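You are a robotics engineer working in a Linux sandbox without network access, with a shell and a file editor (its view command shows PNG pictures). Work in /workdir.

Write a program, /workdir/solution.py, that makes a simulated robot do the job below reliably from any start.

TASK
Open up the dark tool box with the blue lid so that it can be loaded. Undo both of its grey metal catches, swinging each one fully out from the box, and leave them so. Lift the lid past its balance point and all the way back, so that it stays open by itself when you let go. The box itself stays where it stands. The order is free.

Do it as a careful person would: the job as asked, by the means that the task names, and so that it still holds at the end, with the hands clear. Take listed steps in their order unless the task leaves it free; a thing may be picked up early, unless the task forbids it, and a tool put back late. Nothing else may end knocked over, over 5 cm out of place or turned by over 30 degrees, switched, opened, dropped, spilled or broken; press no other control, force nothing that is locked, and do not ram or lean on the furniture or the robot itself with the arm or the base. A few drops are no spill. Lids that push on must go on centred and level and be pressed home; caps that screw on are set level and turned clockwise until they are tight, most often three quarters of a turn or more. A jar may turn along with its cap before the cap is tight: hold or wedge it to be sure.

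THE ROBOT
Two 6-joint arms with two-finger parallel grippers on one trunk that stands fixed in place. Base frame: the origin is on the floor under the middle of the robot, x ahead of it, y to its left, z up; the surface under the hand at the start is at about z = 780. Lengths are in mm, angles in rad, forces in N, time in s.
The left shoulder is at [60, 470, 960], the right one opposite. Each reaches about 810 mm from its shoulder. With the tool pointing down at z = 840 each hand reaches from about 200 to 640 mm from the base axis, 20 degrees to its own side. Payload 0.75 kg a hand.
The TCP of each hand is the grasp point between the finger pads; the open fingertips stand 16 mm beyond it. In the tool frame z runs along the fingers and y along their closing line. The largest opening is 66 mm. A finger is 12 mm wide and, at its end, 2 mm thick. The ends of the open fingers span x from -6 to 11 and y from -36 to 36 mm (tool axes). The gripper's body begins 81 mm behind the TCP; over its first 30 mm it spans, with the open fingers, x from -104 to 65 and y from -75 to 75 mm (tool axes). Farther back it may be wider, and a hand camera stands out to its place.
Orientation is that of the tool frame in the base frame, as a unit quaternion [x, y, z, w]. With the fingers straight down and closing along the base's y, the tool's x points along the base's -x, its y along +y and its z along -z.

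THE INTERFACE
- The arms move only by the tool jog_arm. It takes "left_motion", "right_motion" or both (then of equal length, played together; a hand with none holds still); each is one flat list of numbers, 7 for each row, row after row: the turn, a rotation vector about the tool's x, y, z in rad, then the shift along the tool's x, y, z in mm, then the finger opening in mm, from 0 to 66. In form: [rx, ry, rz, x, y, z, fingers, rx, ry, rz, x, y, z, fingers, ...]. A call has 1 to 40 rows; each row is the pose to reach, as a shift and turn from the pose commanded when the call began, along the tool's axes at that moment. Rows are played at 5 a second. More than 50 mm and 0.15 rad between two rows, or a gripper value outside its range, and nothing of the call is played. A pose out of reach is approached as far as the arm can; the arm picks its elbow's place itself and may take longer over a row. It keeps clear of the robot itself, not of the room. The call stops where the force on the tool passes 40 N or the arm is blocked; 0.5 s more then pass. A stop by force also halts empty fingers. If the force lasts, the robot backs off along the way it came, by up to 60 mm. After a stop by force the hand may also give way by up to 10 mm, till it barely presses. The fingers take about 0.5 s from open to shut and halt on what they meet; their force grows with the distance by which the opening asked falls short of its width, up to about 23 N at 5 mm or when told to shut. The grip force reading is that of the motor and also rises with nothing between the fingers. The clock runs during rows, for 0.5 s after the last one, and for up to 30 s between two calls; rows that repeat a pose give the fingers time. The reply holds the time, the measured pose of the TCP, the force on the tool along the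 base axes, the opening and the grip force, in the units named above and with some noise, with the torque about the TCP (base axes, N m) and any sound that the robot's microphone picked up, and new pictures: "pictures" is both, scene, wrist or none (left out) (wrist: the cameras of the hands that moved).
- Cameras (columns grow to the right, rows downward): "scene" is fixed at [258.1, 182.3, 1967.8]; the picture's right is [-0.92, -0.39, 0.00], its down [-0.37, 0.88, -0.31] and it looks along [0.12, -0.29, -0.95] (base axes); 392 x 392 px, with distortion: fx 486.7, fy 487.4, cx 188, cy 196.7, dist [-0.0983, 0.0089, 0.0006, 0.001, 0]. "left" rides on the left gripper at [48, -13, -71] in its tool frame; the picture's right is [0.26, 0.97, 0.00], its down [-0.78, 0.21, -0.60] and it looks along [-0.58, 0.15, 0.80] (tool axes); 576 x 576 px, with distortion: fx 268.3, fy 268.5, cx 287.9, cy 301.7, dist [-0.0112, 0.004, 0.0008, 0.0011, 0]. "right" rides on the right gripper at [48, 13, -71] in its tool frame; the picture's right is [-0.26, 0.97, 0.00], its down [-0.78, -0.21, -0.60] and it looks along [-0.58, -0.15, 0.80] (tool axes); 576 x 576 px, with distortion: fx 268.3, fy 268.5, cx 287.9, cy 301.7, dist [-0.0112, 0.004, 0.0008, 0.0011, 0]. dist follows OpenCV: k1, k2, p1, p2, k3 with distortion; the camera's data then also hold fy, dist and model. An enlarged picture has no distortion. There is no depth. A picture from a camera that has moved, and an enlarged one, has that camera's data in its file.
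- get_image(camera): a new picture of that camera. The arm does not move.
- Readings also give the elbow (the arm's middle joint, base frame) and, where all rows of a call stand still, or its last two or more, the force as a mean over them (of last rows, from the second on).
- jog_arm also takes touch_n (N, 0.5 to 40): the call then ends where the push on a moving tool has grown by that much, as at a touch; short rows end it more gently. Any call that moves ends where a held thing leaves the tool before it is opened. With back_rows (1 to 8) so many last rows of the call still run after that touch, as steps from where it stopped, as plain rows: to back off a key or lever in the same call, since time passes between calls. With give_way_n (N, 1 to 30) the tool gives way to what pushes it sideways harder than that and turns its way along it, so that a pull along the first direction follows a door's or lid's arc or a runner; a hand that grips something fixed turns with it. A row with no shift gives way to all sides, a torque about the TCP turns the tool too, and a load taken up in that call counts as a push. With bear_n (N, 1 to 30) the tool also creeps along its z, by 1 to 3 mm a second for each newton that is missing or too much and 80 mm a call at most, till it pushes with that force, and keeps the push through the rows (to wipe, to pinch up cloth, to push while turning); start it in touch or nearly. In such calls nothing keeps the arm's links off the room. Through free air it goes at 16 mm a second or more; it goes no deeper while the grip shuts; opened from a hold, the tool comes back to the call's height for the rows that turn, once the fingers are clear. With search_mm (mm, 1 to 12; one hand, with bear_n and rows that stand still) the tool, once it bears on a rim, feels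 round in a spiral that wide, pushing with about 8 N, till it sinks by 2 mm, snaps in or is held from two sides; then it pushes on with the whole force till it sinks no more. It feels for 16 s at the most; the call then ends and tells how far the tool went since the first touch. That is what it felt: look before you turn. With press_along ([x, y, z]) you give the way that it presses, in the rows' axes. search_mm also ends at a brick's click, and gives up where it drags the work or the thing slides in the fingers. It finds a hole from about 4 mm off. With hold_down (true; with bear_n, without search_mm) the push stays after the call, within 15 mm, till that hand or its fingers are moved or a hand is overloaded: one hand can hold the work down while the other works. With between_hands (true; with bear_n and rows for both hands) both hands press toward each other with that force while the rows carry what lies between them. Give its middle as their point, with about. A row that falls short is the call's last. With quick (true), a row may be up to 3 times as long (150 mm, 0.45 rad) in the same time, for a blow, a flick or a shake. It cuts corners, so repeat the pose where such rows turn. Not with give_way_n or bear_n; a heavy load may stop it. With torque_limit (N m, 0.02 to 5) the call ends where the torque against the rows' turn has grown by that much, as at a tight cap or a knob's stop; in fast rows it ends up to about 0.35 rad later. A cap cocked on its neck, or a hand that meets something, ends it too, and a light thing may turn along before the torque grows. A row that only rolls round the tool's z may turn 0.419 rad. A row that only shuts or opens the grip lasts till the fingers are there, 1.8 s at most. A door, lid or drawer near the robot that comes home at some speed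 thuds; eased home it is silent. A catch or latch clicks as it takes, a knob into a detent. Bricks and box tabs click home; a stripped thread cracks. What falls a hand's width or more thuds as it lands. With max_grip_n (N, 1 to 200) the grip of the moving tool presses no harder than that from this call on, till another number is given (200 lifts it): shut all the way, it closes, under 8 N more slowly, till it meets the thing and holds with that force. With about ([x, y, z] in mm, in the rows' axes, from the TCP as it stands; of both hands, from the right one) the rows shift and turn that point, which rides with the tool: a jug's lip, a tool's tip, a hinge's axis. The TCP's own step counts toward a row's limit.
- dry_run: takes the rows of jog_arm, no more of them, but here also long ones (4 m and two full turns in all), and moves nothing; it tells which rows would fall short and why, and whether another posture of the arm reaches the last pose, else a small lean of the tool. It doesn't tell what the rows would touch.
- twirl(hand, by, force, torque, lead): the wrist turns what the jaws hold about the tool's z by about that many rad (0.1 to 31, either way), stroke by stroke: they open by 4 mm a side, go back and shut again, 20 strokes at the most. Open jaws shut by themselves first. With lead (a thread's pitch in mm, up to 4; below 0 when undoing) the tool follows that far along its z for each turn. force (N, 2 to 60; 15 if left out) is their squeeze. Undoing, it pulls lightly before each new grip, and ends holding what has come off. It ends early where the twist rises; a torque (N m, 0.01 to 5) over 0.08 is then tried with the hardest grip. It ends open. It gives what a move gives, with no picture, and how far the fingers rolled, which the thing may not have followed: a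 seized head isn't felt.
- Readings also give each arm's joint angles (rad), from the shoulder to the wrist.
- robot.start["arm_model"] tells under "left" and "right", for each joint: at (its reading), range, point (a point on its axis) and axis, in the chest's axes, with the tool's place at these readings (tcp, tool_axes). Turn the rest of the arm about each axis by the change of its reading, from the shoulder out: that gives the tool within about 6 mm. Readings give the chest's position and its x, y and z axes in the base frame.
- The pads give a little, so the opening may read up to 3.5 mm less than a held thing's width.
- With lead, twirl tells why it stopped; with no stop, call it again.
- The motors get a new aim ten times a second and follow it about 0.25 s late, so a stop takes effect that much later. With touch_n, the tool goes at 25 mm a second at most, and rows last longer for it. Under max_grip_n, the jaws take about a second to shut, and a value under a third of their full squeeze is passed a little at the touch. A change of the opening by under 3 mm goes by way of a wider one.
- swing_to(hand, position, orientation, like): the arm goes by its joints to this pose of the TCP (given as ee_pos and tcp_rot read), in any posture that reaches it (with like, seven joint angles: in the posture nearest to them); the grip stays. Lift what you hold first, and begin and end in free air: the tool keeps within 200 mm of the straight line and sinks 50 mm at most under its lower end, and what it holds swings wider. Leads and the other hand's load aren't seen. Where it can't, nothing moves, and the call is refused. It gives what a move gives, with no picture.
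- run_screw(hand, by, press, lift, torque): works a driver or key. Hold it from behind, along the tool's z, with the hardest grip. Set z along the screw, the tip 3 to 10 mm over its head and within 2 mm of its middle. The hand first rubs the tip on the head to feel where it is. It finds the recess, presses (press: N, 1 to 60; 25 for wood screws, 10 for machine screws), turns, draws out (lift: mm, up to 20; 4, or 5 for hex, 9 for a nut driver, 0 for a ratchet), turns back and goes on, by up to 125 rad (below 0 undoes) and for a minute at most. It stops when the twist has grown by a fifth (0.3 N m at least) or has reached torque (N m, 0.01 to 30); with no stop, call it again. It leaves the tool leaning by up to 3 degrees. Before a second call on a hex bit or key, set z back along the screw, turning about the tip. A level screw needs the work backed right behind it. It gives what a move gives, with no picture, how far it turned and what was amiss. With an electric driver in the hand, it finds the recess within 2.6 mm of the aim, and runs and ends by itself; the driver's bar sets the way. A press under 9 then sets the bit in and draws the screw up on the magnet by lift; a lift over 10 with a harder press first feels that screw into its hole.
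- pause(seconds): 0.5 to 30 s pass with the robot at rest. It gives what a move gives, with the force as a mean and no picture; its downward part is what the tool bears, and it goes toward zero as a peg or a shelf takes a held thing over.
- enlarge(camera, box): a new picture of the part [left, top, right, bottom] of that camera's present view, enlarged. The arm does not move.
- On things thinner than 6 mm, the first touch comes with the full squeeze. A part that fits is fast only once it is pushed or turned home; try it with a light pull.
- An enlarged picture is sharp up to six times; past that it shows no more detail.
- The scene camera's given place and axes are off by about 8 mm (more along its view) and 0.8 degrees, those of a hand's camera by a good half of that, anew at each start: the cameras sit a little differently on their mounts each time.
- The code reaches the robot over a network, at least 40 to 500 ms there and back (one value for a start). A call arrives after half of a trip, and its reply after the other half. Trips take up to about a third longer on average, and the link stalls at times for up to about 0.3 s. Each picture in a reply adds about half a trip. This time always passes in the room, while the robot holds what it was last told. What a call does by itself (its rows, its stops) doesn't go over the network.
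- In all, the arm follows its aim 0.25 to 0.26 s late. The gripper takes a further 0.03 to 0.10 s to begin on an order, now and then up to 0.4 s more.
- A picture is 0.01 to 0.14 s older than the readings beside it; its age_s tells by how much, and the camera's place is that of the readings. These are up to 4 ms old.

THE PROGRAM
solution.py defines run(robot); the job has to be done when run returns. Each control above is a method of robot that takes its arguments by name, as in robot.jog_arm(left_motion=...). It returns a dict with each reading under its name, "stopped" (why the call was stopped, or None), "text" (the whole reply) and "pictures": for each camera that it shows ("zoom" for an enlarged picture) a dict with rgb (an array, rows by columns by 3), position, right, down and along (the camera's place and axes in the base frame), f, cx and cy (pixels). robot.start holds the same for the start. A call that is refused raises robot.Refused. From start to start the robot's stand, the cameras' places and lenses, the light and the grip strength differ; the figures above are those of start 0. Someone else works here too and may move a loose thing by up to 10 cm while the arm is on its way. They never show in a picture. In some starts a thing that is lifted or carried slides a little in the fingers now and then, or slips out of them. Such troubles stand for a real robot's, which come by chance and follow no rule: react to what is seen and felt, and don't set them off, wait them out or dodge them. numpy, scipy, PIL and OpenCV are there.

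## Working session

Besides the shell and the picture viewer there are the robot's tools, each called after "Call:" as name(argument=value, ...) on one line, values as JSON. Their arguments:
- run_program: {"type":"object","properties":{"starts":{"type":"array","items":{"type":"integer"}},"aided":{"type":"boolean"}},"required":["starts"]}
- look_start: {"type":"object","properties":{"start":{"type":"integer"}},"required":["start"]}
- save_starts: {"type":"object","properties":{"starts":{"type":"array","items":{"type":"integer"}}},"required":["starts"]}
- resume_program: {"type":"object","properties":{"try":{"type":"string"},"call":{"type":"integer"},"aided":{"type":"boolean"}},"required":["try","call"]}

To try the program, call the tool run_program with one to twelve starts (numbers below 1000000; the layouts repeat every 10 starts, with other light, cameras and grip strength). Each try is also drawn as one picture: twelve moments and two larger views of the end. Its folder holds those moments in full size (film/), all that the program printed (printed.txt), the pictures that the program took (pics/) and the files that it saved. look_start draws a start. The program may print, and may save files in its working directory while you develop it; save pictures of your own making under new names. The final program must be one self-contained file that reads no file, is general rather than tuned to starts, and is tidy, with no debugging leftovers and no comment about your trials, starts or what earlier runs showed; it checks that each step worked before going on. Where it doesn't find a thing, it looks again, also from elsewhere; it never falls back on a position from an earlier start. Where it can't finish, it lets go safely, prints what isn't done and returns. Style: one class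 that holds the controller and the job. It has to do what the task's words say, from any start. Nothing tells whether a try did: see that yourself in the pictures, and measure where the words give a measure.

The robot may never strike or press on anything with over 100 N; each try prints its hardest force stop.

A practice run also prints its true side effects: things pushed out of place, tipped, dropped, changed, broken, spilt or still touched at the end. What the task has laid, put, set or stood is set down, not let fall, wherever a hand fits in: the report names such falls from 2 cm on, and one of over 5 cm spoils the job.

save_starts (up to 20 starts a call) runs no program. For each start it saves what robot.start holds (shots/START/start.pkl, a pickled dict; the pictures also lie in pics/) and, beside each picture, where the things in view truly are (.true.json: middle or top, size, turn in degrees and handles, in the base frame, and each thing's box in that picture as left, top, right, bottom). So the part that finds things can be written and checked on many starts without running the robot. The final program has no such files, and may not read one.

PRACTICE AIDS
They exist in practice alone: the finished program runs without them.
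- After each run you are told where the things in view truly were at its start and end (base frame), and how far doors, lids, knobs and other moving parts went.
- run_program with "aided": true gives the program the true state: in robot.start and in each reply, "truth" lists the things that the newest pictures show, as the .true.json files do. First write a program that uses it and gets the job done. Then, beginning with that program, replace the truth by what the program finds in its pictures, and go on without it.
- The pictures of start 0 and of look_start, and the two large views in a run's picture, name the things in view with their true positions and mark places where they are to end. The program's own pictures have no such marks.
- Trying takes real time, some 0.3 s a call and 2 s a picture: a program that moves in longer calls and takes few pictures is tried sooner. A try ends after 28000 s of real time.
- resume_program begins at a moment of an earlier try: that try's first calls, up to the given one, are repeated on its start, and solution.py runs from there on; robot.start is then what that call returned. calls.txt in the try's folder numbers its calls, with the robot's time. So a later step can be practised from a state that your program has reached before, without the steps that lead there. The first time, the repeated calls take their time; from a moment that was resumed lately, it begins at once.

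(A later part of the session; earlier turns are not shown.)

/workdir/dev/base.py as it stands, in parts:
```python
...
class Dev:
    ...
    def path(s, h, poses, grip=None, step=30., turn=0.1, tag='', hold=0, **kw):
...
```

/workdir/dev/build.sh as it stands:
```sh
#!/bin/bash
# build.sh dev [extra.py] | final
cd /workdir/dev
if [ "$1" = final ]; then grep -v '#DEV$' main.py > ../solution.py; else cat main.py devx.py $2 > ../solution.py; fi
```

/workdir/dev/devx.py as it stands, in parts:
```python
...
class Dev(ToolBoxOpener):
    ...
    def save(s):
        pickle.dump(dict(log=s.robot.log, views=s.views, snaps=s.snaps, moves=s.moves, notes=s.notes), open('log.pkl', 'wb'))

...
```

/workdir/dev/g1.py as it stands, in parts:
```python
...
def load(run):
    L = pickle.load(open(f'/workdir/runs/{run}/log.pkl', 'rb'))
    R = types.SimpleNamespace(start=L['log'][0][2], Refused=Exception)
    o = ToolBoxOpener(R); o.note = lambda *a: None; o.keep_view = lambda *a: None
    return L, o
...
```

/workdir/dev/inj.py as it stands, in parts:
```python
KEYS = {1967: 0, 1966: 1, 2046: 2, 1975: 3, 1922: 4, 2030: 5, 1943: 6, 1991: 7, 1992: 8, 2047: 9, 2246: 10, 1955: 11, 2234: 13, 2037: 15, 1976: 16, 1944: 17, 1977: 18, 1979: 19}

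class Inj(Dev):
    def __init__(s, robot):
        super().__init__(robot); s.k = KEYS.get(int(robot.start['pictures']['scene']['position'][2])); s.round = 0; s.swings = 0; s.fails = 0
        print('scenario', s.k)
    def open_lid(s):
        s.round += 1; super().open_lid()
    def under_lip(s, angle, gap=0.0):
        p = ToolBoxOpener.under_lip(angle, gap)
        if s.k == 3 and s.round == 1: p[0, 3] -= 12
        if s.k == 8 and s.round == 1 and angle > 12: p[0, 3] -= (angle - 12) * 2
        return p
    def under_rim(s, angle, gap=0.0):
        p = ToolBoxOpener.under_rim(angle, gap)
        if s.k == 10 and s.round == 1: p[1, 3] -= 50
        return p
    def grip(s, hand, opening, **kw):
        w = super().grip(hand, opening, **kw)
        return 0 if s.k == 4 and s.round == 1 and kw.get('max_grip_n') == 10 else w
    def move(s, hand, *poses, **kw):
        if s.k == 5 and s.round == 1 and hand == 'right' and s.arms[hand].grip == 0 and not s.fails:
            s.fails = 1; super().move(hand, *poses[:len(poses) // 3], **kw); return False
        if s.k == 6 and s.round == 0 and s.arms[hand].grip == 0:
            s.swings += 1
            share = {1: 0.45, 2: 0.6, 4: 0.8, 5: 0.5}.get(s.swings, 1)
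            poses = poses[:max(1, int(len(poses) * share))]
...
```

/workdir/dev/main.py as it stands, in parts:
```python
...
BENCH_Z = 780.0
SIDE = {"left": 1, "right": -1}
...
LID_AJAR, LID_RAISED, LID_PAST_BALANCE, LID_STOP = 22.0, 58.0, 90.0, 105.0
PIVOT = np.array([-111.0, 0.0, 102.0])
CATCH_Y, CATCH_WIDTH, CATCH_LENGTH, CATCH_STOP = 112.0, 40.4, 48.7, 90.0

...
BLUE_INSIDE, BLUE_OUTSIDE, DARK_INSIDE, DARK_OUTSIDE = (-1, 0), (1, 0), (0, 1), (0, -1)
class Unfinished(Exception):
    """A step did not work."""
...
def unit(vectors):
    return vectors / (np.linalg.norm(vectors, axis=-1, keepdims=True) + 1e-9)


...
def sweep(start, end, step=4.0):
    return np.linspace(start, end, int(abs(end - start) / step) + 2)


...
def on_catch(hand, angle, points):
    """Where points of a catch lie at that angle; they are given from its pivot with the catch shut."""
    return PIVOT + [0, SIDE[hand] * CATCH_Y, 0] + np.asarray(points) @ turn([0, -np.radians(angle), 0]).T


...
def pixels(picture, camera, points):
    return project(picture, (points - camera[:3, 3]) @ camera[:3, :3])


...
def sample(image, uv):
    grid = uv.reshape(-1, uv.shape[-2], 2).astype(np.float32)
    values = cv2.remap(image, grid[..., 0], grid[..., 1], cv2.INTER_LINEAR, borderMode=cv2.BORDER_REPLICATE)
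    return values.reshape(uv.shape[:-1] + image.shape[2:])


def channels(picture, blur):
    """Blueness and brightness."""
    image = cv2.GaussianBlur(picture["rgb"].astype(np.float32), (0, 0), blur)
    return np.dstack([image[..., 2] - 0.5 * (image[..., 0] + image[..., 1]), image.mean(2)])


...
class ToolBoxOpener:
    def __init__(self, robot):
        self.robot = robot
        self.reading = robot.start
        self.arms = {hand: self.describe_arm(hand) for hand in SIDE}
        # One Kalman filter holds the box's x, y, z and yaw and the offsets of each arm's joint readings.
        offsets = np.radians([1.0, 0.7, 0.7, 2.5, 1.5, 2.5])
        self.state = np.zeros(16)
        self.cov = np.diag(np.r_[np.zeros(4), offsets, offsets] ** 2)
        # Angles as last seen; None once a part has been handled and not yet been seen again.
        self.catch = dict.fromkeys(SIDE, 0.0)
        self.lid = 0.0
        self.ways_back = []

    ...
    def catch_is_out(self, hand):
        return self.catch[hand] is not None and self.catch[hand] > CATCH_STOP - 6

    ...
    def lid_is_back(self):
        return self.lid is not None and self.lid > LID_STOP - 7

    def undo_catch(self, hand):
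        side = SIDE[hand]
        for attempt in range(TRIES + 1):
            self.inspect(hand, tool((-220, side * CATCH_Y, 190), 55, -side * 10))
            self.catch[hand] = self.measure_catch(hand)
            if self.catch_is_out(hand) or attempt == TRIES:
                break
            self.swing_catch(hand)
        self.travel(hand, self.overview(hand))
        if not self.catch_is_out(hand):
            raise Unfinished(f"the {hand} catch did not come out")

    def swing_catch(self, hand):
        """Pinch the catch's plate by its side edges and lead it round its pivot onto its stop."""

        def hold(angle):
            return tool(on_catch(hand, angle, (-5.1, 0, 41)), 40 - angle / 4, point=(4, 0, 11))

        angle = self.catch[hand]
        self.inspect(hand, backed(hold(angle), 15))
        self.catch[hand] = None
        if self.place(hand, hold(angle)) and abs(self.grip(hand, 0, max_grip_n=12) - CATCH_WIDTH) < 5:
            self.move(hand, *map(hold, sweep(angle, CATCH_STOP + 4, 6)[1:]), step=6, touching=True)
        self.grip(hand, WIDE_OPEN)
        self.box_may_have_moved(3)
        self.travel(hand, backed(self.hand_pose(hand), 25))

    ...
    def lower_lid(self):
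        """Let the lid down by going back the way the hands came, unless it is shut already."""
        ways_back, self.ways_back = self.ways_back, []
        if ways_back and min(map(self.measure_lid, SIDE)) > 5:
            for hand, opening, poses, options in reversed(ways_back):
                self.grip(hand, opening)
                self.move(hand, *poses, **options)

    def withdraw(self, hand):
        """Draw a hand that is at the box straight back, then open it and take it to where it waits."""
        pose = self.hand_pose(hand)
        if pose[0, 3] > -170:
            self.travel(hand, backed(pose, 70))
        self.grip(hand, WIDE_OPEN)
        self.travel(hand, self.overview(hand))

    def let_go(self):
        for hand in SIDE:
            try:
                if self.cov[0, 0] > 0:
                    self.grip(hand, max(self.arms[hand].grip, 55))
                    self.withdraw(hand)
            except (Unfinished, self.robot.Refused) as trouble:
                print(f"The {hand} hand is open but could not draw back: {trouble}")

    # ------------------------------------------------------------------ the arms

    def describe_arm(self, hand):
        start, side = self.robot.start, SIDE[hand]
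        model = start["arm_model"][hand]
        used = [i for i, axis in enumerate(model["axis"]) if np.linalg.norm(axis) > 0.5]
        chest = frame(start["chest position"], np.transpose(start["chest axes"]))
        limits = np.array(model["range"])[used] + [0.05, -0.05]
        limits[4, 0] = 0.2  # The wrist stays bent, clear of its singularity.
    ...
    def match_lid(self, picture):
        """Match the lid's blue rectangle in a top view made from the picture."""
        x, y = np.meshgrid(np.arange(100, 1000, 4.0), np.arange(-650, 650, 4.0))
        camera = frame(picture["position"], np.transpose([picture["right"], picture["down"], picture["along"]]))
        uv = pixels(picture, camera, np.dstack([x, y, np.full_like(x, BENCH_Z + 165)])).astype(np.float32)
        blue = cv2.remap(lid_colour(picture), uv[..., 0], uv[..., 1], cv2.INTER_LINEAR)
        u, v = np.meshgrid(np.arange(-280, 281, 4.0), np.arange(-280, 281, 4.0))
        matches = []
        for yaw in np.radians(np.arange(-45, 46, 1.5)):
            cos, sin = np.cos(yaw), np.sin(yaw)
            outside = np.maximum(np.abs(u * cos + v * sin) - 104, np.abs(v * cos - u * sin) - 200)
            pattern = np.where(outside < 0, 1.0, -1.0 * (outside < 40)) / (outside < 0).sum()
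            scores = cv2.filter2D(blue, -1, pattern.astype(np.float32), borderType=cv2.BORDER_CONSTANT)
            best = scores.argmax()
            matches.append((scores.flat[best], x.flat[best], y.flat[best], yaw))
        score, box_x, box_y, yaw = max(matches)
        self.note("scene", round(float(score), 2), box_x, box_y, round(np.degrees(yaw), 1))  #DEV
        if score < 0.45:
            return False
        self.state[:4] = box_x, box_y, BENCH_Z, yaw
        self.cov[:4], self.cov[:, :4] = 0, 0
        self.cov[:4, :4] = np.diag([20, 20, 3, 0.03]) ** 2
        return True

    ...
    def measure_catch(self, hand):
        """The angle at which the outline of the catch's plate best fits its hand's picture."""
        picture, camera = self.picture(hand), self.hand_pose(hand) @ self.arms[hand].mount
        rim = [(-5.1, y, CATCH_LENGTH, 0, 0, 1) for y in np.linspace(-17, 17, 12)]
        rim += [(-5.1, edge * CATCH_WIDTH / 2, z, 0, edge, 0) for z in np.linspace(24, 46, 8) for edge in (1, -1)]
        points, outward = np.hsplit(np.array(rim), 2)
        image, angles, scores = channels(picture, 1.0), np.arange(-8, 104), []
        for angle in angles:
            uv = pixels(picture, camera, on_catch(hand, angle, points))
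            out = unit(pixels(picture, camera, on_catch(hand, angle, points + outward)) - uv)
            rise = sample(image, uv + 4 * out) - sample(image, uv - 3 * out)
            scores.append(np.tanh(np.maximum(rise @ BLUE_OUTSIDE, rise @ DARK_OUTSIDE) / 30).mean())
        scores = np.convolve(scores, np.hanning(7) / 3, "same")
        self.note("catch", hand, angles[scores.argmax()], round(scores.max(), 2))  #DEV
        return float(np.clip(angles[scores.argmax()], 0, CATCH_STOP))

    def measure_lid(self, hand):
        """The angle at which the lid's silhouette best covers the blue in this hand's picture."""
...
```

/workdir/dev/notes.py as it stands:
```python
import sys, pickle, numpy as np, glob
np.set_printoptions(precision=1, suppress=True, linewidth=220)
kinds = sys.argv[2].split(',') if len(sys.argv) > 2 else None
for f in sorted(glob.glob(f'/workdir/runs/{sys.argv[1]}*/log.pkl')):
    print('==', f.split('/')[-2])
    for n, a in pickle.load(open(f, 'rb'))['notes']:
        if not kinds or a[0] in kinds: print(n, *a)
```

```bash
cd /workdir/dev && cat > g6.py <<'EOF'
import sys, pickle, glob, os, numpy as np
sys.path.insert(0, '/workdir/dev')
from main import *
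np.set_printoptions(precision=1, suppress=True, linewidth=200)
if not os.path.exists('catches.pkl') or len(sys.argv) > 1:
    D = []
    for f in sorted(glob.glob('/workdir/runs/0[1-9]*/log.pkl')):
        if f.split('/')[-2][:3] < '012': continue
        L = pickle.load(open(f, 'rb')); N = L['notes']; S = {s[0]: s for s in L['snaps']}
        for i, (n, a) in enumerate(N):
            if a[0] == 'catch' and N[i-1][1][0] == 'TRUTH':
                if f.split('/')[-2] == '012_start2' and n > 70: continue
                t = N[i-1][1][1]
                D.append((f.split('/')[-2], n, a[1], t[a[1] == 'right'], t[2], L['log'][n][2]['pictures'][a[1]], S[n][2] @ S[n][3]))
    pickle.dump(D, open('catches.pkl', 'wb'))
D = pickle.load(open('catches.pkl', 'rb'))
IM = [channels(d[5], 1.0) for d in D]
def meas(k, face, length, outs, inn):
    run, n, hand, t, lid, picture, camera = D[k]; image = IM[k]
    rim = [(face, y, length, 0, 0, 1) for y in np.linspace(-17, 17, 12)]
    rim += [(face, edge * CATCH_WIDTH / 2, z, 0, edge, 0) for z in np.linspace(24, 46, 8) for edge in (1, -1)]
    points, outward = np.hsplit(np.array(rim), 2)
    angles, scores = np.arange(-8, 104), []
    for angle in angles:
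        uv = pixels(picture, camera, on_catch(hand, angle, points))
        out = unit(pixels(picture, camera, on_catch(hand, angle, points + outward)) - uv)
        rise = np.array([sample(image, uv + d * out) for d in outs]) - sample(image, uv - inn * out)
        scores.append(np.tanh(np.maximum(rise @ BLUE_OUTSIDE, rise @ DARK_OUTSIDE).min(0) / 30).mean())
    scores = np.convolve(scores, np.hanning(7) / 3, "same")
    b = scores.argmax(); far = np.abs(angles - angles[b]) > 12
    return angles[b], scores[b], scores[b] - scores[far].max()
if __name__ == '__main__':
  T = np.array([d[3] for d in D]); print(len(D))
  for cfg in ((-5.1, 48.7, (4,), 3), (-5.1, 48.7, (3, 7, 11), 3), (-7, 50, (3, 7, 11), 3), (-7, 50, (2, 6, 10, 14), 2), (-6.5, 50.5, (2, 6, 10, 14), 2), (-7, 51, (2, 6, 10, 14), 2)):
    R = np.array([meas(k, *cfg) for k in range(len(D))]); e = R[:, 0] - T
    print(cfg, 'shut', e[T < 5].min(), e[T < 5].max(), 'mid', e[(T > 5) & (T < 87)], 'out', np.percentile(e[T >= 87], [0, 10, 50, 90, 100]), 'score', R[:, 1].min().round(2), 'margin', np.sort(R[:, 2])[:3].round(2).tolist())
EOF
python3 g6.py
```

```text
129
(-5.1, 48.7, (4,), 3) shut -5.0 -2.0 mid [ 3.1  3.5  1.9 -2.9  3.5  3.1  4.3] out [-18.   3.   4.   5.   6.] score 0.66 margin [0.0, 0.0, 0.0]
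(-5.1, 48.7, (3, 7, 11), 3) shut -5.0 -2.0 mid [ 3.1  3.5  2.9 -1.9  4.5  3.1  4.3] out [-1.   3.5  4.   6.   7. ] score 0.52 margin [0.08, 0.09, 0.09]
(-7, 50, (3, 7, 11), 3) shut -3.0 -1.0 mid [ 0.1  0.5 -1.1 -3.9  1.5  1.1  1.3] out [-4.  -0.3  0.   2.   3. ] score 0.49 margin [0.07, 0.08, 0.09]
(-7, 50, (2, 6, 10, 14), 2) shut -1.0 1.0 mid [ 0.1  0.5 -1.1 -3.9  1.5  0.1  1.3] out [-5. -1.  0.  2.  3.] score 0.42 margin [0.08, 0.16, 0.16]
(-6.5, 50.5, (2, 6, 10, 14), 2) shut 1.0 3.0 mid [ 0.1  0.5 -1.1 -2.9  1.5  1.1  1.3] out [-4. -1.  0.  2.  3.] score 0.42 margin [0.08, 0.16, 0.16]
(-7, 51, (2, 6, 10, 14), 2) shut 1.0 3.0 mid [-0.9 -0.5 -2.1 -2.9  0.5  0.1  0.3] out [-5. -2. -1.  1.  2.] score 0.42 margin [0.07, 0.16, 0.16]
```

```bash
cd /workdir/dev && cat > g7.py <<'EOF'
from g6 import *
T = np.array([d[3] for d in D])
R = np.array([meas(k, -7, 50, (2, 6, 10, 14), 2) for k in range(len(D))]); e = R[:, 0] - T
ims = []
for k in list(np.argsort(np.where(T > 80, e, 9))[:4]) + list(np.argsort(R[:, 2])[:2]) + list(np.argsort(-e)[:2]):
    run, n, hand, t, lid, p, cam = D[k]; print(run, n, hand, t, lid, R[k].round(2).tolist())
    z = 4; im = cv2.resize((255*(p['rgb']/255)**.7).astype(np.uint8), None, fx=z, fy=z, interpolation=cv2.INTER_CUBIC)
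    pts = np.array([(-7, -20.2, 20), (-7, -20.2, 50), (-7, 20.2, 50), (-7, 20.2, 20)])
    for a, c in ((t, (0, 255, 0)), (R[k, 0], (255, 0, 0))):
        uv = (pixels(p, cam, on_catch(hand, a, pts)) + .5) * z
        cv2.polylines(im, [uv.astype(np.int32)], False, c, 1)
    c = uv.mean(0).astype(int); ims.append(im[c[1]-190:c[1]+190, c[0]-190:c[0]+190][::-1, ::-1])
cv2.imwrite('/workdir/m.png', np.vstack([np.hstack(ims[:4]), np.hstack(ims[4:])])[..., ::-1])
EOF
python3 g7.py
```

```text
012_start0 73 right 90.0 105.0 [85.0, 0.75, 0.16]
012_start1 72 right 90.0 105.0 [86.0, 0.73, 0.19]
014_start4 119 right 85.1 105.0 [84.0, 0.79, 0.26]
012_start0 77 left 90.0 105.0 [89.0, 0.8, 0.29]
014_start6 30 right 40.9 -0.0 [37.0, 0.42, 0.08]
014_start6 137 left 89.4 105.0 [89.0, 0.76, 0.16]
014_start7 30 right 90.0 -0.0 [93.0, 0.58, 0.24]
012_start1 29 right 90.0 -0.0 [92.0, 0.63, 0.26]
```

View /workdir/m.png

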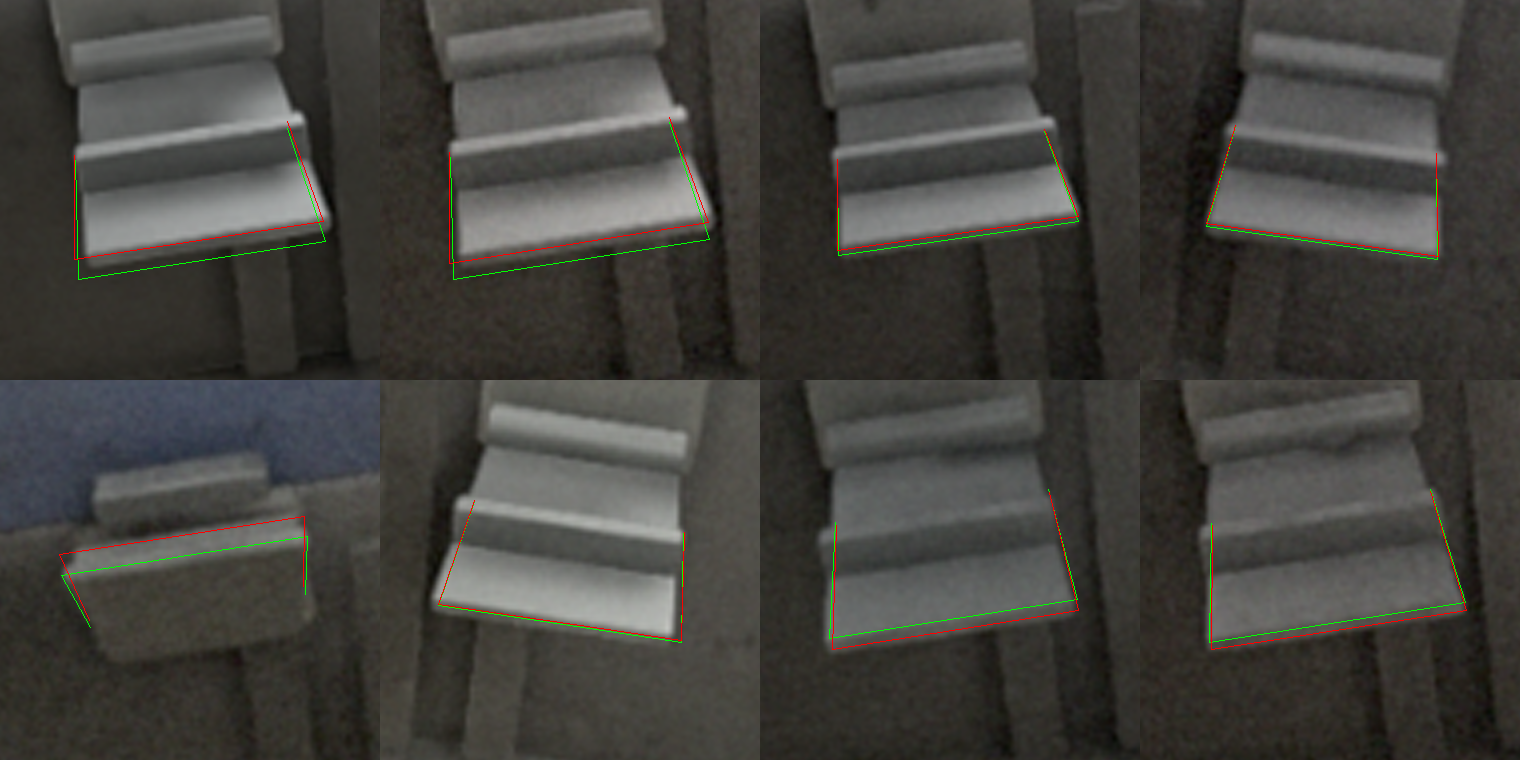

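```bash
cd /workdir/dev && python3 - <<'EOF'
s = open('main.py').read()
def between(a, b, new):
    global s
    i, j = s.index(a), s.index(b)
    s = s[:i] + new + s[j:]
def rep(a, b):
    global s
    assert s.count(a) == 1, (a, s.count(a))
    s = s.replace(a, b)
rep("112.0, 40.4, 48.7, 90.0", "112.0, 40.4, 50.0, 90.0")
rep("self.catch[hand] > CATCH_STOP - 6", "self.catch[hand] >= CATCH_STOP - 2")
rep("self.lid > LID_STOP - 7", "self.lid >= LID_STOP - 4")
rep('''        if not self.catch_is_out(hand):
            raise Unfinished(f"the {hand} catch did not come out")
''', '''        if self.catch[hand] < CATCH_STOP / 2:
            raise Unfinished(f"the {hand} catch is still in the lid's way")
''')
rep("sweep(angle, CATCH_STOP + 4, 6)", "sweep(angle, CATCH_STOP + 8, 6)")
rep('''"""Pinch the catch's plate by its side edges and lead it round its pivot onto its stop."""''', '''"""Pinch the catch's plate by its side edges and lead it round its pivot until it bears on its stop."""''')
rep("if ways_back and min(map(self.measure_lid, SIDE)) > 5:", 'if ways_back and self.measure_lid("left") > 5:')
rep('''        rim = [(-5.1, y, CATCH_LENGTH, 0, 0, 1) for y in np.linspace(-17, 17, 12)]
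        rim += [(-5.1, edge''', '''        rim = [(-7, y, CATCH_LENGTH, 0, 0, 1) for y in np.linspace(-17, 17, 12)]
        rim += [(-7, edge''')
rep('''            rise = sample(image, uv + 4 * out) - sample(image, uv - 3 * out)
            scores.append(np.tanh(np.maximum(rise @ BLUE_OUTSIDE, rise @ DARK_OUTSIDE) / 30).mean())
''', '''            # The contrast has to last well beyond the edge, which the rib across the plate does not.
            rise = np.array([sample(image, uv + far * out) for far in (2, 6, 10, 14)]) - sample(image, uv - 2 * out)
            scores.append(np.tanh(np.maximum(rise @ BLUE_OUTSIDE, rise @ DARK_OUTSIDE).min(0) / 30).mean())
''')
between("    def let_go(self):", "    # ------------------------------------------------------------------ the arms", '''    def let_go(self):
        """Put down what the hands bear, open them and take them away from the box."""
        for hand in SIDE if self.box_found else ():
            try:
                self.lower_lid()
                self.grip(hand, max(self.arms[hand].grip, 55))
                self.withdraw(hand)
            except (Unfinished, self.robot.Refused) as trouble:
                print(f"The {hand} hand could not draw back: {trouble}")

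''')
rep('''        self.cov = np.diag(np.r_[np.zeros(4), offsets, offsets] ** 2)
''', '''        self.cov = np.diag(np.r_[np.zeros(4), offsets, offsets] ** 2)
        self.box_found = False
''')
rep('''        self.state[:4] = box_x, box_y, BENCH_Z, yaw
''', '''        self.box_found, self.state[:4] = True, (box_x, box_y, BENCH_Z, yaw)
''')
open('main.py', 'w').write(s)
k = open('inj.py').read().split('\n')[0]
open('inj2.py', 'w').write(k + '''
class Inj(Dev):
    def __init__(s, robot):
        super().__init__(robot); s.k = KEYS.get(int(robot.start['pictures']['scene']['position'][2])); s.round = 0
    def open_lid(s):
        s.round += 1; print('offset', s.off(), end=' '); super().open_lid()
    def off(s):
        return {0: [(-7, 0), (-5, 0), (-3, 0)], 1: [(-7, 0), (-5, 0), (-3, 0)], 2: [(-7, 0), (-5, 0), (-3, 0)], 4: [(4, 0)] * 3, 5: [(0, 6), (0, 4), (0, 0)], 6: [(2, 0)] * 3}[s.k][s.round - 1]
    def under_lip(s, angle, gap=0.0):
        p = ToolBoxOpener.under_lip(angle, gap)
        p[[0, 2], 3] += s.off()
        return p
def run(robot):
    d = Inj(robot); d.verbose = False
    try: d.run()
    finally: d.save()
''')
EOF
./build.sh dev inj2.py && cd .. && python3 -c "import solution; print(solution.Inj)"
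```

```text
<class 'solution.Inj'>
```

Call:
run_program(starts=[0,1,2,4,5,6], aided=true)

```text
start 0: the program ran to its end; ended at 313 s after 164 calls; force stops 0; side effects: tool box was pushed out of place; picture: runs/015_start0/film.png
truly, at the start (base frame, mm): left tool box catch middle [416.0, 12.0, 901.0], turned to 0.0 degrees (shut 0.0, open 90.0); right tool box catch middle [416.0, -212.0, 901.0], turned to 0.0 degrees (shut 0.0, open 90.0); tool box lid middle [528.0, -100.0, 947.0], turned to -0.0 degrees (shut 0.0, open 105.0); socket switch middle [274.0, 695.0, 834.0], turned to 10.0 degrees (shut -10.0, open 10.0); fine grinding disc middle [498.0, 470.0, 789.0], turned 120.0 degrees; grinder plug middle [275.0, 780.0, 842.0], turned 90.0 degrees; small bolt middle [481.0, 299.0, 784.0], turned 170.0 degrees
truly, at the end (base frame, mm): left tool box catch middle [436.0, -15.0, 879.0], turned to 90.0 degrees (shut 0.0, open 90.0); right tool box catch middle [501.0, -229.0, 879.0], turned to 90.0 degrees (shut 0.0, open 90.0); tool box lid middle [591.0, -85.0, 947.0], turned to -0.0 degrees (shut 0.0, open 105.0); spigot tube middle [540.0, -485.0, 790.0], turned -173.0 degrees; tool box middle [592.0, -84.0, 841.0], turned -73.0 degrees; tube offcut middle [595.0, -550.0, 792.0], turned -170.0 degrees; small bolt middle [481.0, 299.0, 784.0], turned 170.0 degrees; tube offcut middle [550.0, -635.0, 792.0], turned 150.0 degrees; small bolt middle [514.0, 327.0, 784.0], turned 110.0 degrees; steel bracket middle [743.0, -291.0, 793.0], turned 97.0 degrees
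truly, parts that move: left tool box catch turns from 0 (shut) to 90 (open) degrees: 0 at the start, 0 to 90 on the way, 90 at the end; right tool box catch turns from 0 (shut) to 90 (open) degrees: 0 at the start, 0 to 90 on the way, 90 at the end; tool box lid turns from 0 (shut) to 105 (open) degrees: -0 at the start, -0 to 22.9 on the way, -0 at the end; socket switch turns from -10 (shut) to 10 (open) degrees: 10 at the start, 10 to 10 on the way, 10 at the end; spindle lock button slides from 0 (shut) to 4 (open) mm: -0 at the start, -0 to -0 on the way, -0 at the end
offset (-7, 0) The lid is not open yet: the lid's wall is not between the fingers
offset (-5, 0) The lid is not open yet: the lid's wall is not between the fingers
offset (-3, 0) The lid is not open yet: the lid's wall is not between the fingers
Not done: the lid is not all the way back

start 1: the program ran to its end; ended at 252 s after 148 calls; force stops 0; side effects: none; picture: runs/015_start1/film.png
truly, at the start (base frame, mm): left tool box catch middle [466.0, 12.0, 901.0], turned to 0.0 degrees (shut 0.0, open 90.0); right tool box catch middle [466.0, -212.0, 901.0], turned to 0.0 degrees (shut 0.0, open 90.0); tool box lid middle [578.0, -100.0, 947.0], turned to -0.0 degrees (shut 0.0, open 105.0); socket switch middle [324.0, 695.0, 834.0], turned to 10.0 degrees (shut -10.0, open 10.0); grinder plug middle [325.0, 780.0, 842.0], turned 90.0 degrees; fine grinding disc middle [548.0, 470.0, 789.0], turned 120.0 degrees
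truly, at the end (base frame, mm): left tool box catch middle [472.0, -6.0, 879.0], turned to 90.0 degrees (shut 0.0, open 90.0); right tool box catch middle [514.0, -226.0, 879.0], turned to 90.0 degrees (shut 0.0, open 90.0); tool box lid middle [618.0, -91.0, 947.0], turned to -0.0 degrees (shut 0.0, open 105.0); spigot tube middle [590.0, -485.0, 790.0], turned -173.0 degrees; tool box middle [620.0, -91.0, 841.0], turned -79.0 degrees; tube offcut middle [560.0, -570.0, 792.0], turned 110.0 degrees; small bolt middle [531.0, 299.0, 784.0], turned 170.0 degrees; tube offcut middle [645.0, -550.0, 792.0], turned -170.0 degrees; small bolt middle [564.0, 327.0, 784.0], turned 110.0 degrees; tube offcut middle [600.0, -635.0, 792.0], turned 150.0 degrees
truly, parts that move: left tool box catch turns from 0 (shut) to 90 (open) degrees: 0 at the start, 0 to 90 on the way, 90 at the end; right tool box catch turns from 0 (shut) to 90 (open) degrees: 0 at the start, 0 to 90 on the way, 90 at the end; tool box lid turns from 0 (shut) to 105 (open) degrees: -0 at the start, -0 to 21.2 on the way, -0 at the end; socket switch turns from -10 (shut) to 10 (open) degrees: 10 at the start, 10 to 10 on the way, 10 at the end; spindle lock button slides from 0 (shut) to 4 (open) mm: -0 at the start, -0 to -0 on the way, -0 at the end
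offset (-7, 0) The lid is not open yet: the lid's wall is not between the fingers
offset (-5, 0) The lid is not open yet: the lid did not come up with the fingertips
offset (-3, 0) The lid is not open yet: the lid's wall is not between the fingers
Not done: the lid is not all the way back

start 2: the program ran to its end; ended at 195 s after 110 calls; force stops 0; side effects: none; picture: runs/015_start2/film.png
truly, at the start (base frame, mm): left tool box catch middle [466.0, 62.0, 901.0], turned to 0.0 degrees (shut 0.0, open 90.0); right tool box catch middle [466.0, -162.0, 901.0], turned to 0.0 degrees (shut 0.0, open 90.0); tool box lid middle [578.0, -50.0, 947.0], turned to -0.0 degrees (shut 0.0, open 105.0); socket switch middle [324.0, 745.0, 834.0], turned to 10.0 degrees (shut -10.0, open 10.0); vice jaw middle [248.0, -760.0, 850.0], slid to -0.0 (shut 0.0, open 80.0)
truly, at the end (base frame, mm): left tool box catch middle [452.0, 62.0, 879.0], turned to 90.0 degrees (shut 0.0, open 90.0); right tool box catch middle [454.0, -162.0, 879.0], turned to 90.0 degrees (shut 0.0, open 90.0); tool box lid middle [757.0, -48.0, 998.0], turned to 105.0 degrees (shut 0.0, open 105.0); tool box middle [582.0, -50.0, 841.0], turned -90.0 degrees; small bolt middle [531.0, 349.0, 784.0], turned 170.0 degrees; spigot tube middle [590.0, -435.0, 790.0], turned -173.0 degrees; small bolt middle [564.0, 377.0, 784.0], turned 110.0 degrees; tube offcut middle [560.0, -520.0, 792.0], turned 110.0 degrees
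truly, parts that move: left tool box catch turns from 0 (shut) to 90 (open) degrees: 0 at the start, 0 to 90 on the way, 90 at the end; right tool box catch turns from 0 (shut) to 90 (open) degrees: 0 at the start, 0 to 90 on the way, 90 at the end; tool box lid turns from 0 (shut) to 105 (open) degrees: -0 at the start, -0 to 105 on the way, 105 at the end; socket switch turns from -10 (shut) to 10 (open) degrees: 10 at the start, 10 to 10 on the way, 10 at the end; vice jaw slides from 0 (shut) to 80 (open) mm: -0 at the start, -0 to -0 on the way, -0 at the end; spindle lock button slides from 0 (shut) to 4 (open) mm: -0 at the start, -0 to -0 on the way, -0 at the end
offset (-7, 0) The lid is not open yet: the lid did not come up with the fingertips
offset (-5, 0) Both catches are out and the lid stands open.

start 4: the program ran to its end; ended at 152 s after 82 calls; force stops 0; side effects: none; picture: runs/015_start4/film.png
truly, at the start (base frame, mm): left tool box catch middle [466.0, 12.0, 901.0], turned to 0.0 degrees (shut 0.0, open 90.0); right tool box catch middle [466.0, -212.0, 901.0], turned to 0.0 degrees (shut 0.0, open 90.0); tool box lid middle [578.0, -100.0, 947.0], turned to -0.0 degrees (shut 0.0, open 105.0); socket switch middle [324.0, 695.0, 834.0], turned to 10.0 degrees (shut -10.0, open 10.0); grinder plug middle [325.0, 780.0, 842.0], turned 90.0 degrees; fine grinding disc middle [548.0, 470.0, 789.0], turned 120.0 degrees
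truly, at the end (base frame, mm): left tool box catch middle [454.0, 10.0, 879.0], turned to 90.0 degrees (shut 0.0, open 90.0); right tool box catch middle [457.0, -214.0, 879.0], turned to 90.0 degrees (shut 0.0, open 90.0); tool box lid middle [760.0, -99.0, 998.0], turned to 105.0 degrees (shut 0.0, open 105.0); tool box middle [585.0, -101.0, 841.0], turned -89.0 degrees; small bolt middle [531.0, 299.0, 784.0], turned 170.0 degrees; spigot tube middle [590.0, -485.0, 790.0], turned -173.0 degrees; small bolt middle [564.0, 327.0, 784.0], turned 110.0 degrees; tube offcut middle [560.0, -570.0, 792.0], turned 110.0 degrees
truly, parts that move: left tool box catch turns from 0 (shut) to 90 (open) degrees: 0 at the start, 0 to 90 on the way, 90 at the end; right tool box catch turns from 0 (shut) to 90 (open) degrees: 0 at the start, 0 to 90 on the way, 90 at the end; tool box lid turns from 0 (shut) to 105 (open) degrees: -0 at the start, -0 to 105 on the way, 105 at the end; socket switch turns from -10 (shut) to 10 (open) degrees: 10 at the start, 10 to 10 on the way, 10 at the end; spindle lock button slides from 0 (shut) to 4 (open) mm: -0 at the start, -0 to -0 on the way, -0 at the end
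offset (4, 0) Both catches are out and the lid stands open.

start 5: the program ran to its end; ended at 149 s after 83 calls; force stops 0; side effects: none; picture: runs/015_start5/film.png
truly, at the start (base frame, mm): left tool box catch middle [466.0, 62.0, 901.0], turned to 0.0 degrees (shut 0.0, open 90.0); right tool box catch middle [466.0, -162.0, 901.0], turned to 0.0 degrees (shut 0.0, open 90.0); tool box lid middle [578.0, -50.0, 947.0], turned to -0.0 degrees (shut 0.0, open 105.0); socket switch middle [324.0, 745.0, 834.0], turned to 10.0 degrees (shut -10.0, open 10.0); vice jaw middle [248.0, -760.0, 850.0], slid to -0.0 (shut 0.0, open 80.0); fine grinding disc middle [548.0, 520.0, 789.0], turned 120.0 degrees
truly, at the end (base frame, mm): left tool box catch middle [449.0, 57.0, 879.0], turned to 90.0 degrees (shut 0.0, open 90.0); right tool box catch middle [452.0, -167.0, 879.0], turned to 90.0 degrees (shut 0.0, open 90.0); tool box lid middle [755.0, -52.0, 998.0], turned to 105.0 degrees (shut 0.0, open 105.0); tool box middle [580.0, -53.0, 841.0], turned -89.0 degrees; small bolt middle [531.0, 349.0, 784.0], turned 170.0 degrees; spigot tube middle [590.0, -435.0, 790.0], turned -173.0 degrees; small bolt middle [564.0, 377.0, 784.0], turned 110.0 degrees; tube offcut middle [560.0, -520.0, 792.0], turned 110.0 degrees
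truly, parts that move: left tool box catch turns from 0 (shut) to 90 (open) degrees: 0 at the start, 0 to 90 on the way, 90 at the end; right tool box catch turns from 0 (shut) to 90 (open) degrees: 0 at the start, 0 to 90 on the way, 90 at the end; tool box lid turns from 0 (shut) to 105 (open) degrees: -0 at the start, -0 to 105 on the way, 105 at the end; socket switch turns from -10 (shut) to 10 (open) degrees: 10 at the start, 10 to 10 on the way, 10 at the end; vice jaw slides from 0 (shut) to 80 (open) mm: -0 at the start, -0 to -0 on the way, -0 at the end; spindle lock button slides from 0 (shut) to 4 (open) mm: -0 at the start, -0 to -0 on the way, -0 at the end
offset (0, 6) Both catches are out and the lid stands open.

start 6: the program ran to its end; ended at 149 s after 82 calls; force stops 0; side effects: none; picture: runs/015_start6/film.png
truly, at the start (base frame, mm): left tool box catch middle [416.0, 12.0, 901.0], turned to 0.0 degrees (shut 0.0, open 90.0); right tool box catch middle [416.0, -212.0, 901.0], turned to 0.0 degrees (shut 0.0, open 90.0); tool box lid middle [528.0, -100.0, 947.0], turned to -0.0 degrees (shut 0.0, open 105.0); socket switch middle [274.0, 695.0, 834.0], turned to 10.0 degrees (shut -10.0, open 10.0); fine grinding disc middle [498.0, 470.0, 789.0], turned 120.0 degrees; grinder plug middle [275.0, 780.0, 842.0], turned 90.0 degrees; small bolt middle [481.0, 299.0, 784.0], turned 170.0 degrees
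truly, at the end (base frame, mm): left tool box catch middle [402.0, 8.0, 879.0], turned to 90.0 degrees (shut 0.0, open 90.0); right tool box catch middle [404.0, -216.0, 879.0], turned to 90.0 degrees (shut 0.0, open 90.0); tool box lid middle [707.0, -101.0, 998.0], turned to 105.0 degrees (shut 0.0, open 105.0); tool box middle [532.0, -102.0, 841.0], turned -89.0 degrees; small bolt middle [481.0, 299.0, 784.0], turned 170.0 degrees; spigot tube middle [540.0, -485.0, 790.0], turned -173.0 degrees; small bolt middle [514.0, 327.0, 784.0], turned 110.0 degrees; tube offcut middle [510.0, -570.0, 792.0], turned 110.0 degrees
truly, parts that move: left tool box catch turns from 0 (shut) to 90 (open) degrees: 0 at the start, 0 to 90 on the way, 90 at the end; right tool box catch turns from 0 (shut) to 90 (open) degrees: 0 at the start, 0 to 90 on the way, 90 at the end; tool box lid turns from 0 (shut) to 105 (open) degrees: -0 at the start, -0 to 105 on the way, 105 at the end; socket switch turns from -10 (shut) to 10 (open) degrees: 10 at the start, 10 to 10 on the way, 10 at the end; spindle lock button slides from 0 (shut) to 4 (open) mm: -0 at the start, -0 to -0 on the way, -0 at the end
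offset (2, 0) Both catches are out and the lid stands open.
```

```bash
cd /workdir/dev && python3 st.py 015 | cut -c1-400; for s in 0 1; do python3 notes.py 015_start$s move,lid,TRUTH | grep -A7 -B3 'lid right' | cut -c1-135 | awk '!/lid left/' | head -34; done; python3 notes.py 015_start4 move,TRUTH | grep -A3 -B2 '202.6' | cut -c1-135
```

```text
015_start0 looks 32 [13, 13, 16] mount [1.0, 0.72, 1.0] catch [0, 91, 0, 91, 90, 90, 89, 90, 89, 89] lid [18, 0, 1, 0, 18, 0, 1, 0, 23, 0, 1, 0] w [40.0, 40.0, 0.0, 0.0, 0.0, 0.0, 0.0, 0.0] [] F 32 (161, 'left') worst 6.9 [(55, ['heard: thud']), (99, ['heard: thud']), (136, ['heard: thud'])] []
015_start1 looks 27 [22, 33, 65] mount [0.97, 0.69, 1.0] catch [0, 92, 1, 91, 90, 90, 90, 90, 89, 90] lid [20, 0, 0, 0, 0, 0, 0, 0, 21, 0, 0, 0] w [40.0, 40.0, 0.0, 0.0, 0.0, 0.0, 0.0] [] F 27 (145, 'left') worst 8.1 [(55, ['heard: thud']), (90, ['heard: thud']), (120, ['heard: thud'])] []
015_start2 looks 21 [63, 70, 75] mount [1.0, 0.94] catch [2, 92, 0, 90, 91, 90, 91, 89] lid [0, 0, 0, 0, 21, 108, 107] w [39.7, 39.9, 0.0, 0.0, 10.3] [6.1] F 27 (87, 'right') worst 9.8 [] []
015_start4 looks 17 [72, 73, 74] mount [1.0, 0.67, 1.0] catch [1, 90, 1, 90, 89, 89] lid [22, 108, 107] w [39.8, 39.8, 0.0, 9.9] [5.1] F 24 (1, 'right') worst 8.0 [] []
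015_start5 looks 17 [54, 66, 69] mount [0.97, 0.89, 1.0] catch [0, 91, 0, 90, 90, 89] lid [22, 108, 108] w [40.0, 39.9, 0.0, 9.5] [5.3] F 24 (60, 'right') worst 7.1 [] []
015_start6 looks 17 [68, 68, 72] mount [0.96, 0.99] catch [1, 90, 0, 90, 89, 89] lid [21, 107, 106] w [39.7, 40.0, 0.0, 9.6] [5.1] F 23 (52, 'left') worst 6.5 [] []
52 move left [-126.2   19.9  115.8] err [ 0.8 -1.7 -1.1] [ 0.7 -0.3 -0.5] F [-7.7, 20.1, 4.9] w 0.0  
53 move left [-111.6   19.9  202.6] err [-1.4 -1.1  3.6] [-0.3  0.5 -0.4] F [-4.7, 1.2, -9.4] w 0.0  
54 TRUTH [90.0, 90.0, 18.5] [635.0, -100.0, 904.0] 0.0 est [ 630.5 -103.1  903.7] 0.0
54 lid right 18.0 8481 9374
55 move right [-150.9 -197.5  170.2] err [ 0.  -2.1 -0.7] [-0.5  0.4 -0.3] F [-0.4, -2.0, 5.9] w 45.9  heard: thud
56 move right [ -82.2 -197.5  156.7] err [-1.   0.2  1.7] [ 0.4 -0.1  0. ] F [-13.7, -6.2, 5.6] w 45.6  
57 move right [  10.5 -197.5  293. ] err [-1.9 -0.9  3.8] [ 0.4 -0.3  0.1] F [-9.5, -4.5, 3.3] w 45.9  
59 TRUTH [90.0, 90.0, -0.0] [655.0, -85.0, 905.0] -0.1 est [ 630.5 -103.1  903.7] 0.0
60 move left [-174.9   40.8  229.3] err [ 1.9  1.  -3.1] [0.  0.3 0.3] F [5.7, -20.7, -4.5] w 0.0  
62 move left [-235.  180.  260.] err [1.2 1.3 2.1] [ 0.1 -0.2 -0.1] F [-0.1, 1.1, -9.2] w 65.9  
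--
96 move left [-124.2   19.9  115.8] err [1.2 0.4 0.1] [-0.2  0.2  0.2] F [-8.1, 23.0, 5.5] w 0.0  
97 move left [-109.6   19.9  202.6] err [-2.9  0.   6.1] [-0.7  0.2 -0.3] F [-4.8, 3.8, -9.2] w 0.0  
98 TRUTH [90.0, 90.0, 18.3] [655.0, -85.0, 904.0] -0.1 est [651.  -88.4 903.8] -0.097
98 lid right 18.0 8322 9378
99 move right [-150.9 -197.5  170.2] err [ 0.2  1.1 -0.1] [-0.1  0.4  0.2] F [-5.7, -7.0, 5.1] w 45.6  heard: thud
100 move right [ -82.2 -197.5  156.7] err [-0.9  0.4 -0. ] [ 0.3 -0.2  0.3] F [-13.1, -5.4, 5.6] w 45.4  
101 move right [  10.5 -197.5  293. ] err [-1.4  0.9  3.2] [ 0.1 -0.6  0.3] F [-9.9, -4.0, 3.5] w 45.6  
103 TRUTH [90.0, 90.0, -0.0] [675.0, -70.0, 905.0] -0.19 est [651.  -88.4 903.8] -0.097
104 move left [-173.3   42.9  233.5] err [ 0.6 -1.7  2.5] [-0.1 -0.  -0.1] F [6.8, -22.2, -4.5] w 0.0  
106 move left [-235.  180.  260.] err [ 1.7  2.  -0.2] [-0.2 -0.1  0.3] F [3.9, -14.8, 0.7] w 65.9  
--
133 move left [-122.2   19.9  115.8] err [ 0.8 -0.2 -2.5] [ 0.1  0.1 -0. ] F [-9.1, 28.1, 6.0] w 0.0  
134 move left [-107.6   19.9  202.6] err [-1.9 -1.3  6.4] [-0.8  0.3 -0.2] F [-2.1, 7.4, -8.9] w 0.0  
135 TRUTH [90.0, 90.0, 22.9] [675.0, -70.0, 904.0] -0.19 est [669.6 -75.2 903.7] -0.191
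135 lid right 23.0 8211 9298
136 move right [-144.4 -197.5  183.8] err [ 0.   2.1 -4.6] [0.3 1.  0.4] F [-5.8, -4.0, 6.0] w 45.6  heard: thud
137 move right [ -75.  -197.5  174.6] err [ 0.  -0.4 -1.8] [ 0.2  0.4 -0.1] F [-12.7, -5.6, 7.2] w 45.4  
138 move right [  10.5 -197.5  293. ] err [-0.9  0.3  4. ] [ 0.3 -0.4  0.2] F [-11.9, -4.1, 1.2] w 45.6  
140 TRUTH [90.0, 90.0, -0.0] [694.0, -53.0, 905.0] -0.29 est [669.6 -75.2 903.7] -0.191
141 move left [-172.8   40.9  231.6] err [ 0.7  1.3 -2.6] [ 0.2  0.2 -0. ] F [7.9, -27.8, -2.9] w 0.0  
143 move left [-235.  180.  260.] err [-1.2 -1.3  2.5] [-0.2 -0.2 -0.3] F [5.9, -19.4, 2.8] w 65.9  
52 move left [-126.2   19.9  115.8] err [-0.9 -0.2 -1.9] [0.1 0.4 0. ] F [-10.0, 19.3, 5.6] w 0.0  
53 move left [-111.6   19.9  202.6] err [-1.4 -1.1 -2.3] [0.2 0.4 0.1] F [-1.8, -0.7, -10.4] w 0.0  
54 TRUTH [90.0, 90.0, 20.7] [683.0, -99.0, 904.0] 0.0 est [686.8 -98.5 903.7] 0.003
54 lid right 20.0 8564 9397
55 move right [-148.5 -197.5  175.6] err [0.7 4.5 2.4] [ 0.3 -0.5  0.4] F [-6.5, -8.0, 6.0] w 46.1  heard: thud
56 move right [ -79.5 -197.5  164. ] err [-0.5  0.5  2.5] [ 0.4 -0.5  0.3] F [-14.9, -5.7, 5.6] w 45.7  
57 move right [  10.5 -197.5  293. ] err [ 0.1 -2.3  7.5] [ 0.3 -0.9 -0.2] F [-13.5, -5.3, 2.0] w 46.1  
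59 TRUTH [90.0, 90.0, -0.0] [704.0, -85.0, 905.0] -0.1 est [686.8 -98.5 903.7] 0.003
60 move left [-176.2   40.3  226.1] err [ 0.7 -1.4 -1.5] [ 0.1 -0.   0.1] F [7.9, -19.1, -5.9] w 0.0  
62 move left [-235.  180.  260.] err [-0.8  2.1  2.4] [-0.  -0.1 -0.1] F [0.0, -2.7, -8.1] w 65.9  
--
89 move left [-124.2   19.9  115.8] err [-0.5 -0.2 -1.4] [-0.4  0.3 -0.1] F [-11.6, 22.1, 5.0] w 0.0  
90 move left [-109.6   19.9  202.6] err [-1.4 -0.3  7.9] [-0.9  0.2 -0.1] F [-2.6, -0.2, -8.0] w 0.0  heard: thud
91 TRUTH [90.0, 90.0, -0.0] [704.0, -85.0, 905.0] -0.1 est [705.7 -86.3 903.7] -0.097
91 lid right 0.0 11789 15527
92 TRUTH [90.0, 90.0, -0.0] [704.0, -85.0, 905.0] -0.1 est [705.7 -86.3 903.7] -0.097
93 move left [-176.4   41.3  222.6] err [ 1.1 -0.3 -2.7] [ 0.5 -0.  -0.1] F [9.5, -21.7, -5.7] w 0.0  
95 move left [-235.  180.  260.] err [-1.4 -0.6  2. ] [0.1 0.2 0.3] F [-1.2, 1.2, -9.0] w 65.9  
97 move right [-235. -180.  260.] err [-0.9 -1.5 -2.1] [-0.   0.3  0.3] F [0.7, 1.7, 4.4] w 65.9  
98 move left [-60. 380. 260.] err [-1.9  1.4 -1.9] [ 0.4 -0.4  0.1] F [-14.2, 1.8, -4.8] w 65.9  
99 TRUTH [90.0, 90.0, -0.0] [704.0, -85.0, 905.0] -0.1 est [705.7 -86.3 903.7] -0.097
--
117 move left [-122.2   19.9  115.8] err [-2.2  0.3 -1.5] [-0.2  0.3 -0.2] F [-11.2, 22.1, 6.0] w 0.0  
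118 move left [-107.6   19.9  202.6] err [-4.6 -2.1  0.2] [-0.3  0.3 -0.4] F [-2.0, -0.5, -10.9] w 0.0  
119 TRUTH [90.0, 90.0, 21.2] [704.0, -85.0, 904.0] -0.1 est [706.8 -85.5 903.7] -0.097
119 lid right 21.0 8522 9511
120 move right [-147.2 -197.5  178.2] err [ 1.8  2.9 -0. ] [ 0.  -0.2  0.1] F [-8.0, -7.1, 7.0] w 45.7  heard: thud
121 move right [ -78.  -197.5  167.6] err [-0.6 -0.   0.9] [ 0.5 -0.5  0.3] F [-15.9, -5.5, 5.5] w 45.7  
122 move right [  10.5 -197.5  293. ] err [-0.3  0.5  5.6] [ 0.4 -0.5  0.3] F [-13.2, -6.0, 3.4] w 45.7  
124 TRUTH [90.0, 90.0, -0.0] [724.0, -71.0, 905.0] -0.19 est [706.8 -85.5 903.7] -0.097
125 move left [-174.7   40.7  229.2] err [-2.   0.9 -4. ] [ 0.4 -0.  -0. ] F [10.5, -21.9, -3.8] w 0.0  
127 move left [-235.  180.  260.] err [-1.9  1.1  0.5] [0.2 0.3 0.2] F [-0.2, -0.2, -8.2] w 65.9  
51 move left [-128.3   24.2  118.2] err [ 0.3 -0.6  0.6] [-0.1  0.1 -0.1] F [-6.2, 12.8, 5.9] w 0.0  
52 move left [-115.2   19.9  115.8] err [-4.3 -2.2 -1.3] [ 0.1  0.3 -0.3] F [-12.1, 17.4, 5.6] w 0.0  
53 move left [-100.6   19.9  202.6] err [-2.2 -1.7  1.8] [-0.2  0.3 -0.1] F [-1.7, -1.8, -10.3] w 0.0  
54 TRUTH [90.0, 90.0, 22.2] [690.0, -98.0, 904.0] 0.0 est [ 683.4 -102.8  903.6] 0.009
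55 move right [-145.8 -197.5  180.9] err [-0.1  2.2  0.4] [0.3 0.  0.4] F [-8.4, -5.8, 5.3] w 45.6  
56 move right [ -76.5 -197.5  171.1] err [ 0.5  0.8 -0.4] [0.3 0.2 0.3] F [-10.9, -5.4, 4.4] w 45.6  
```

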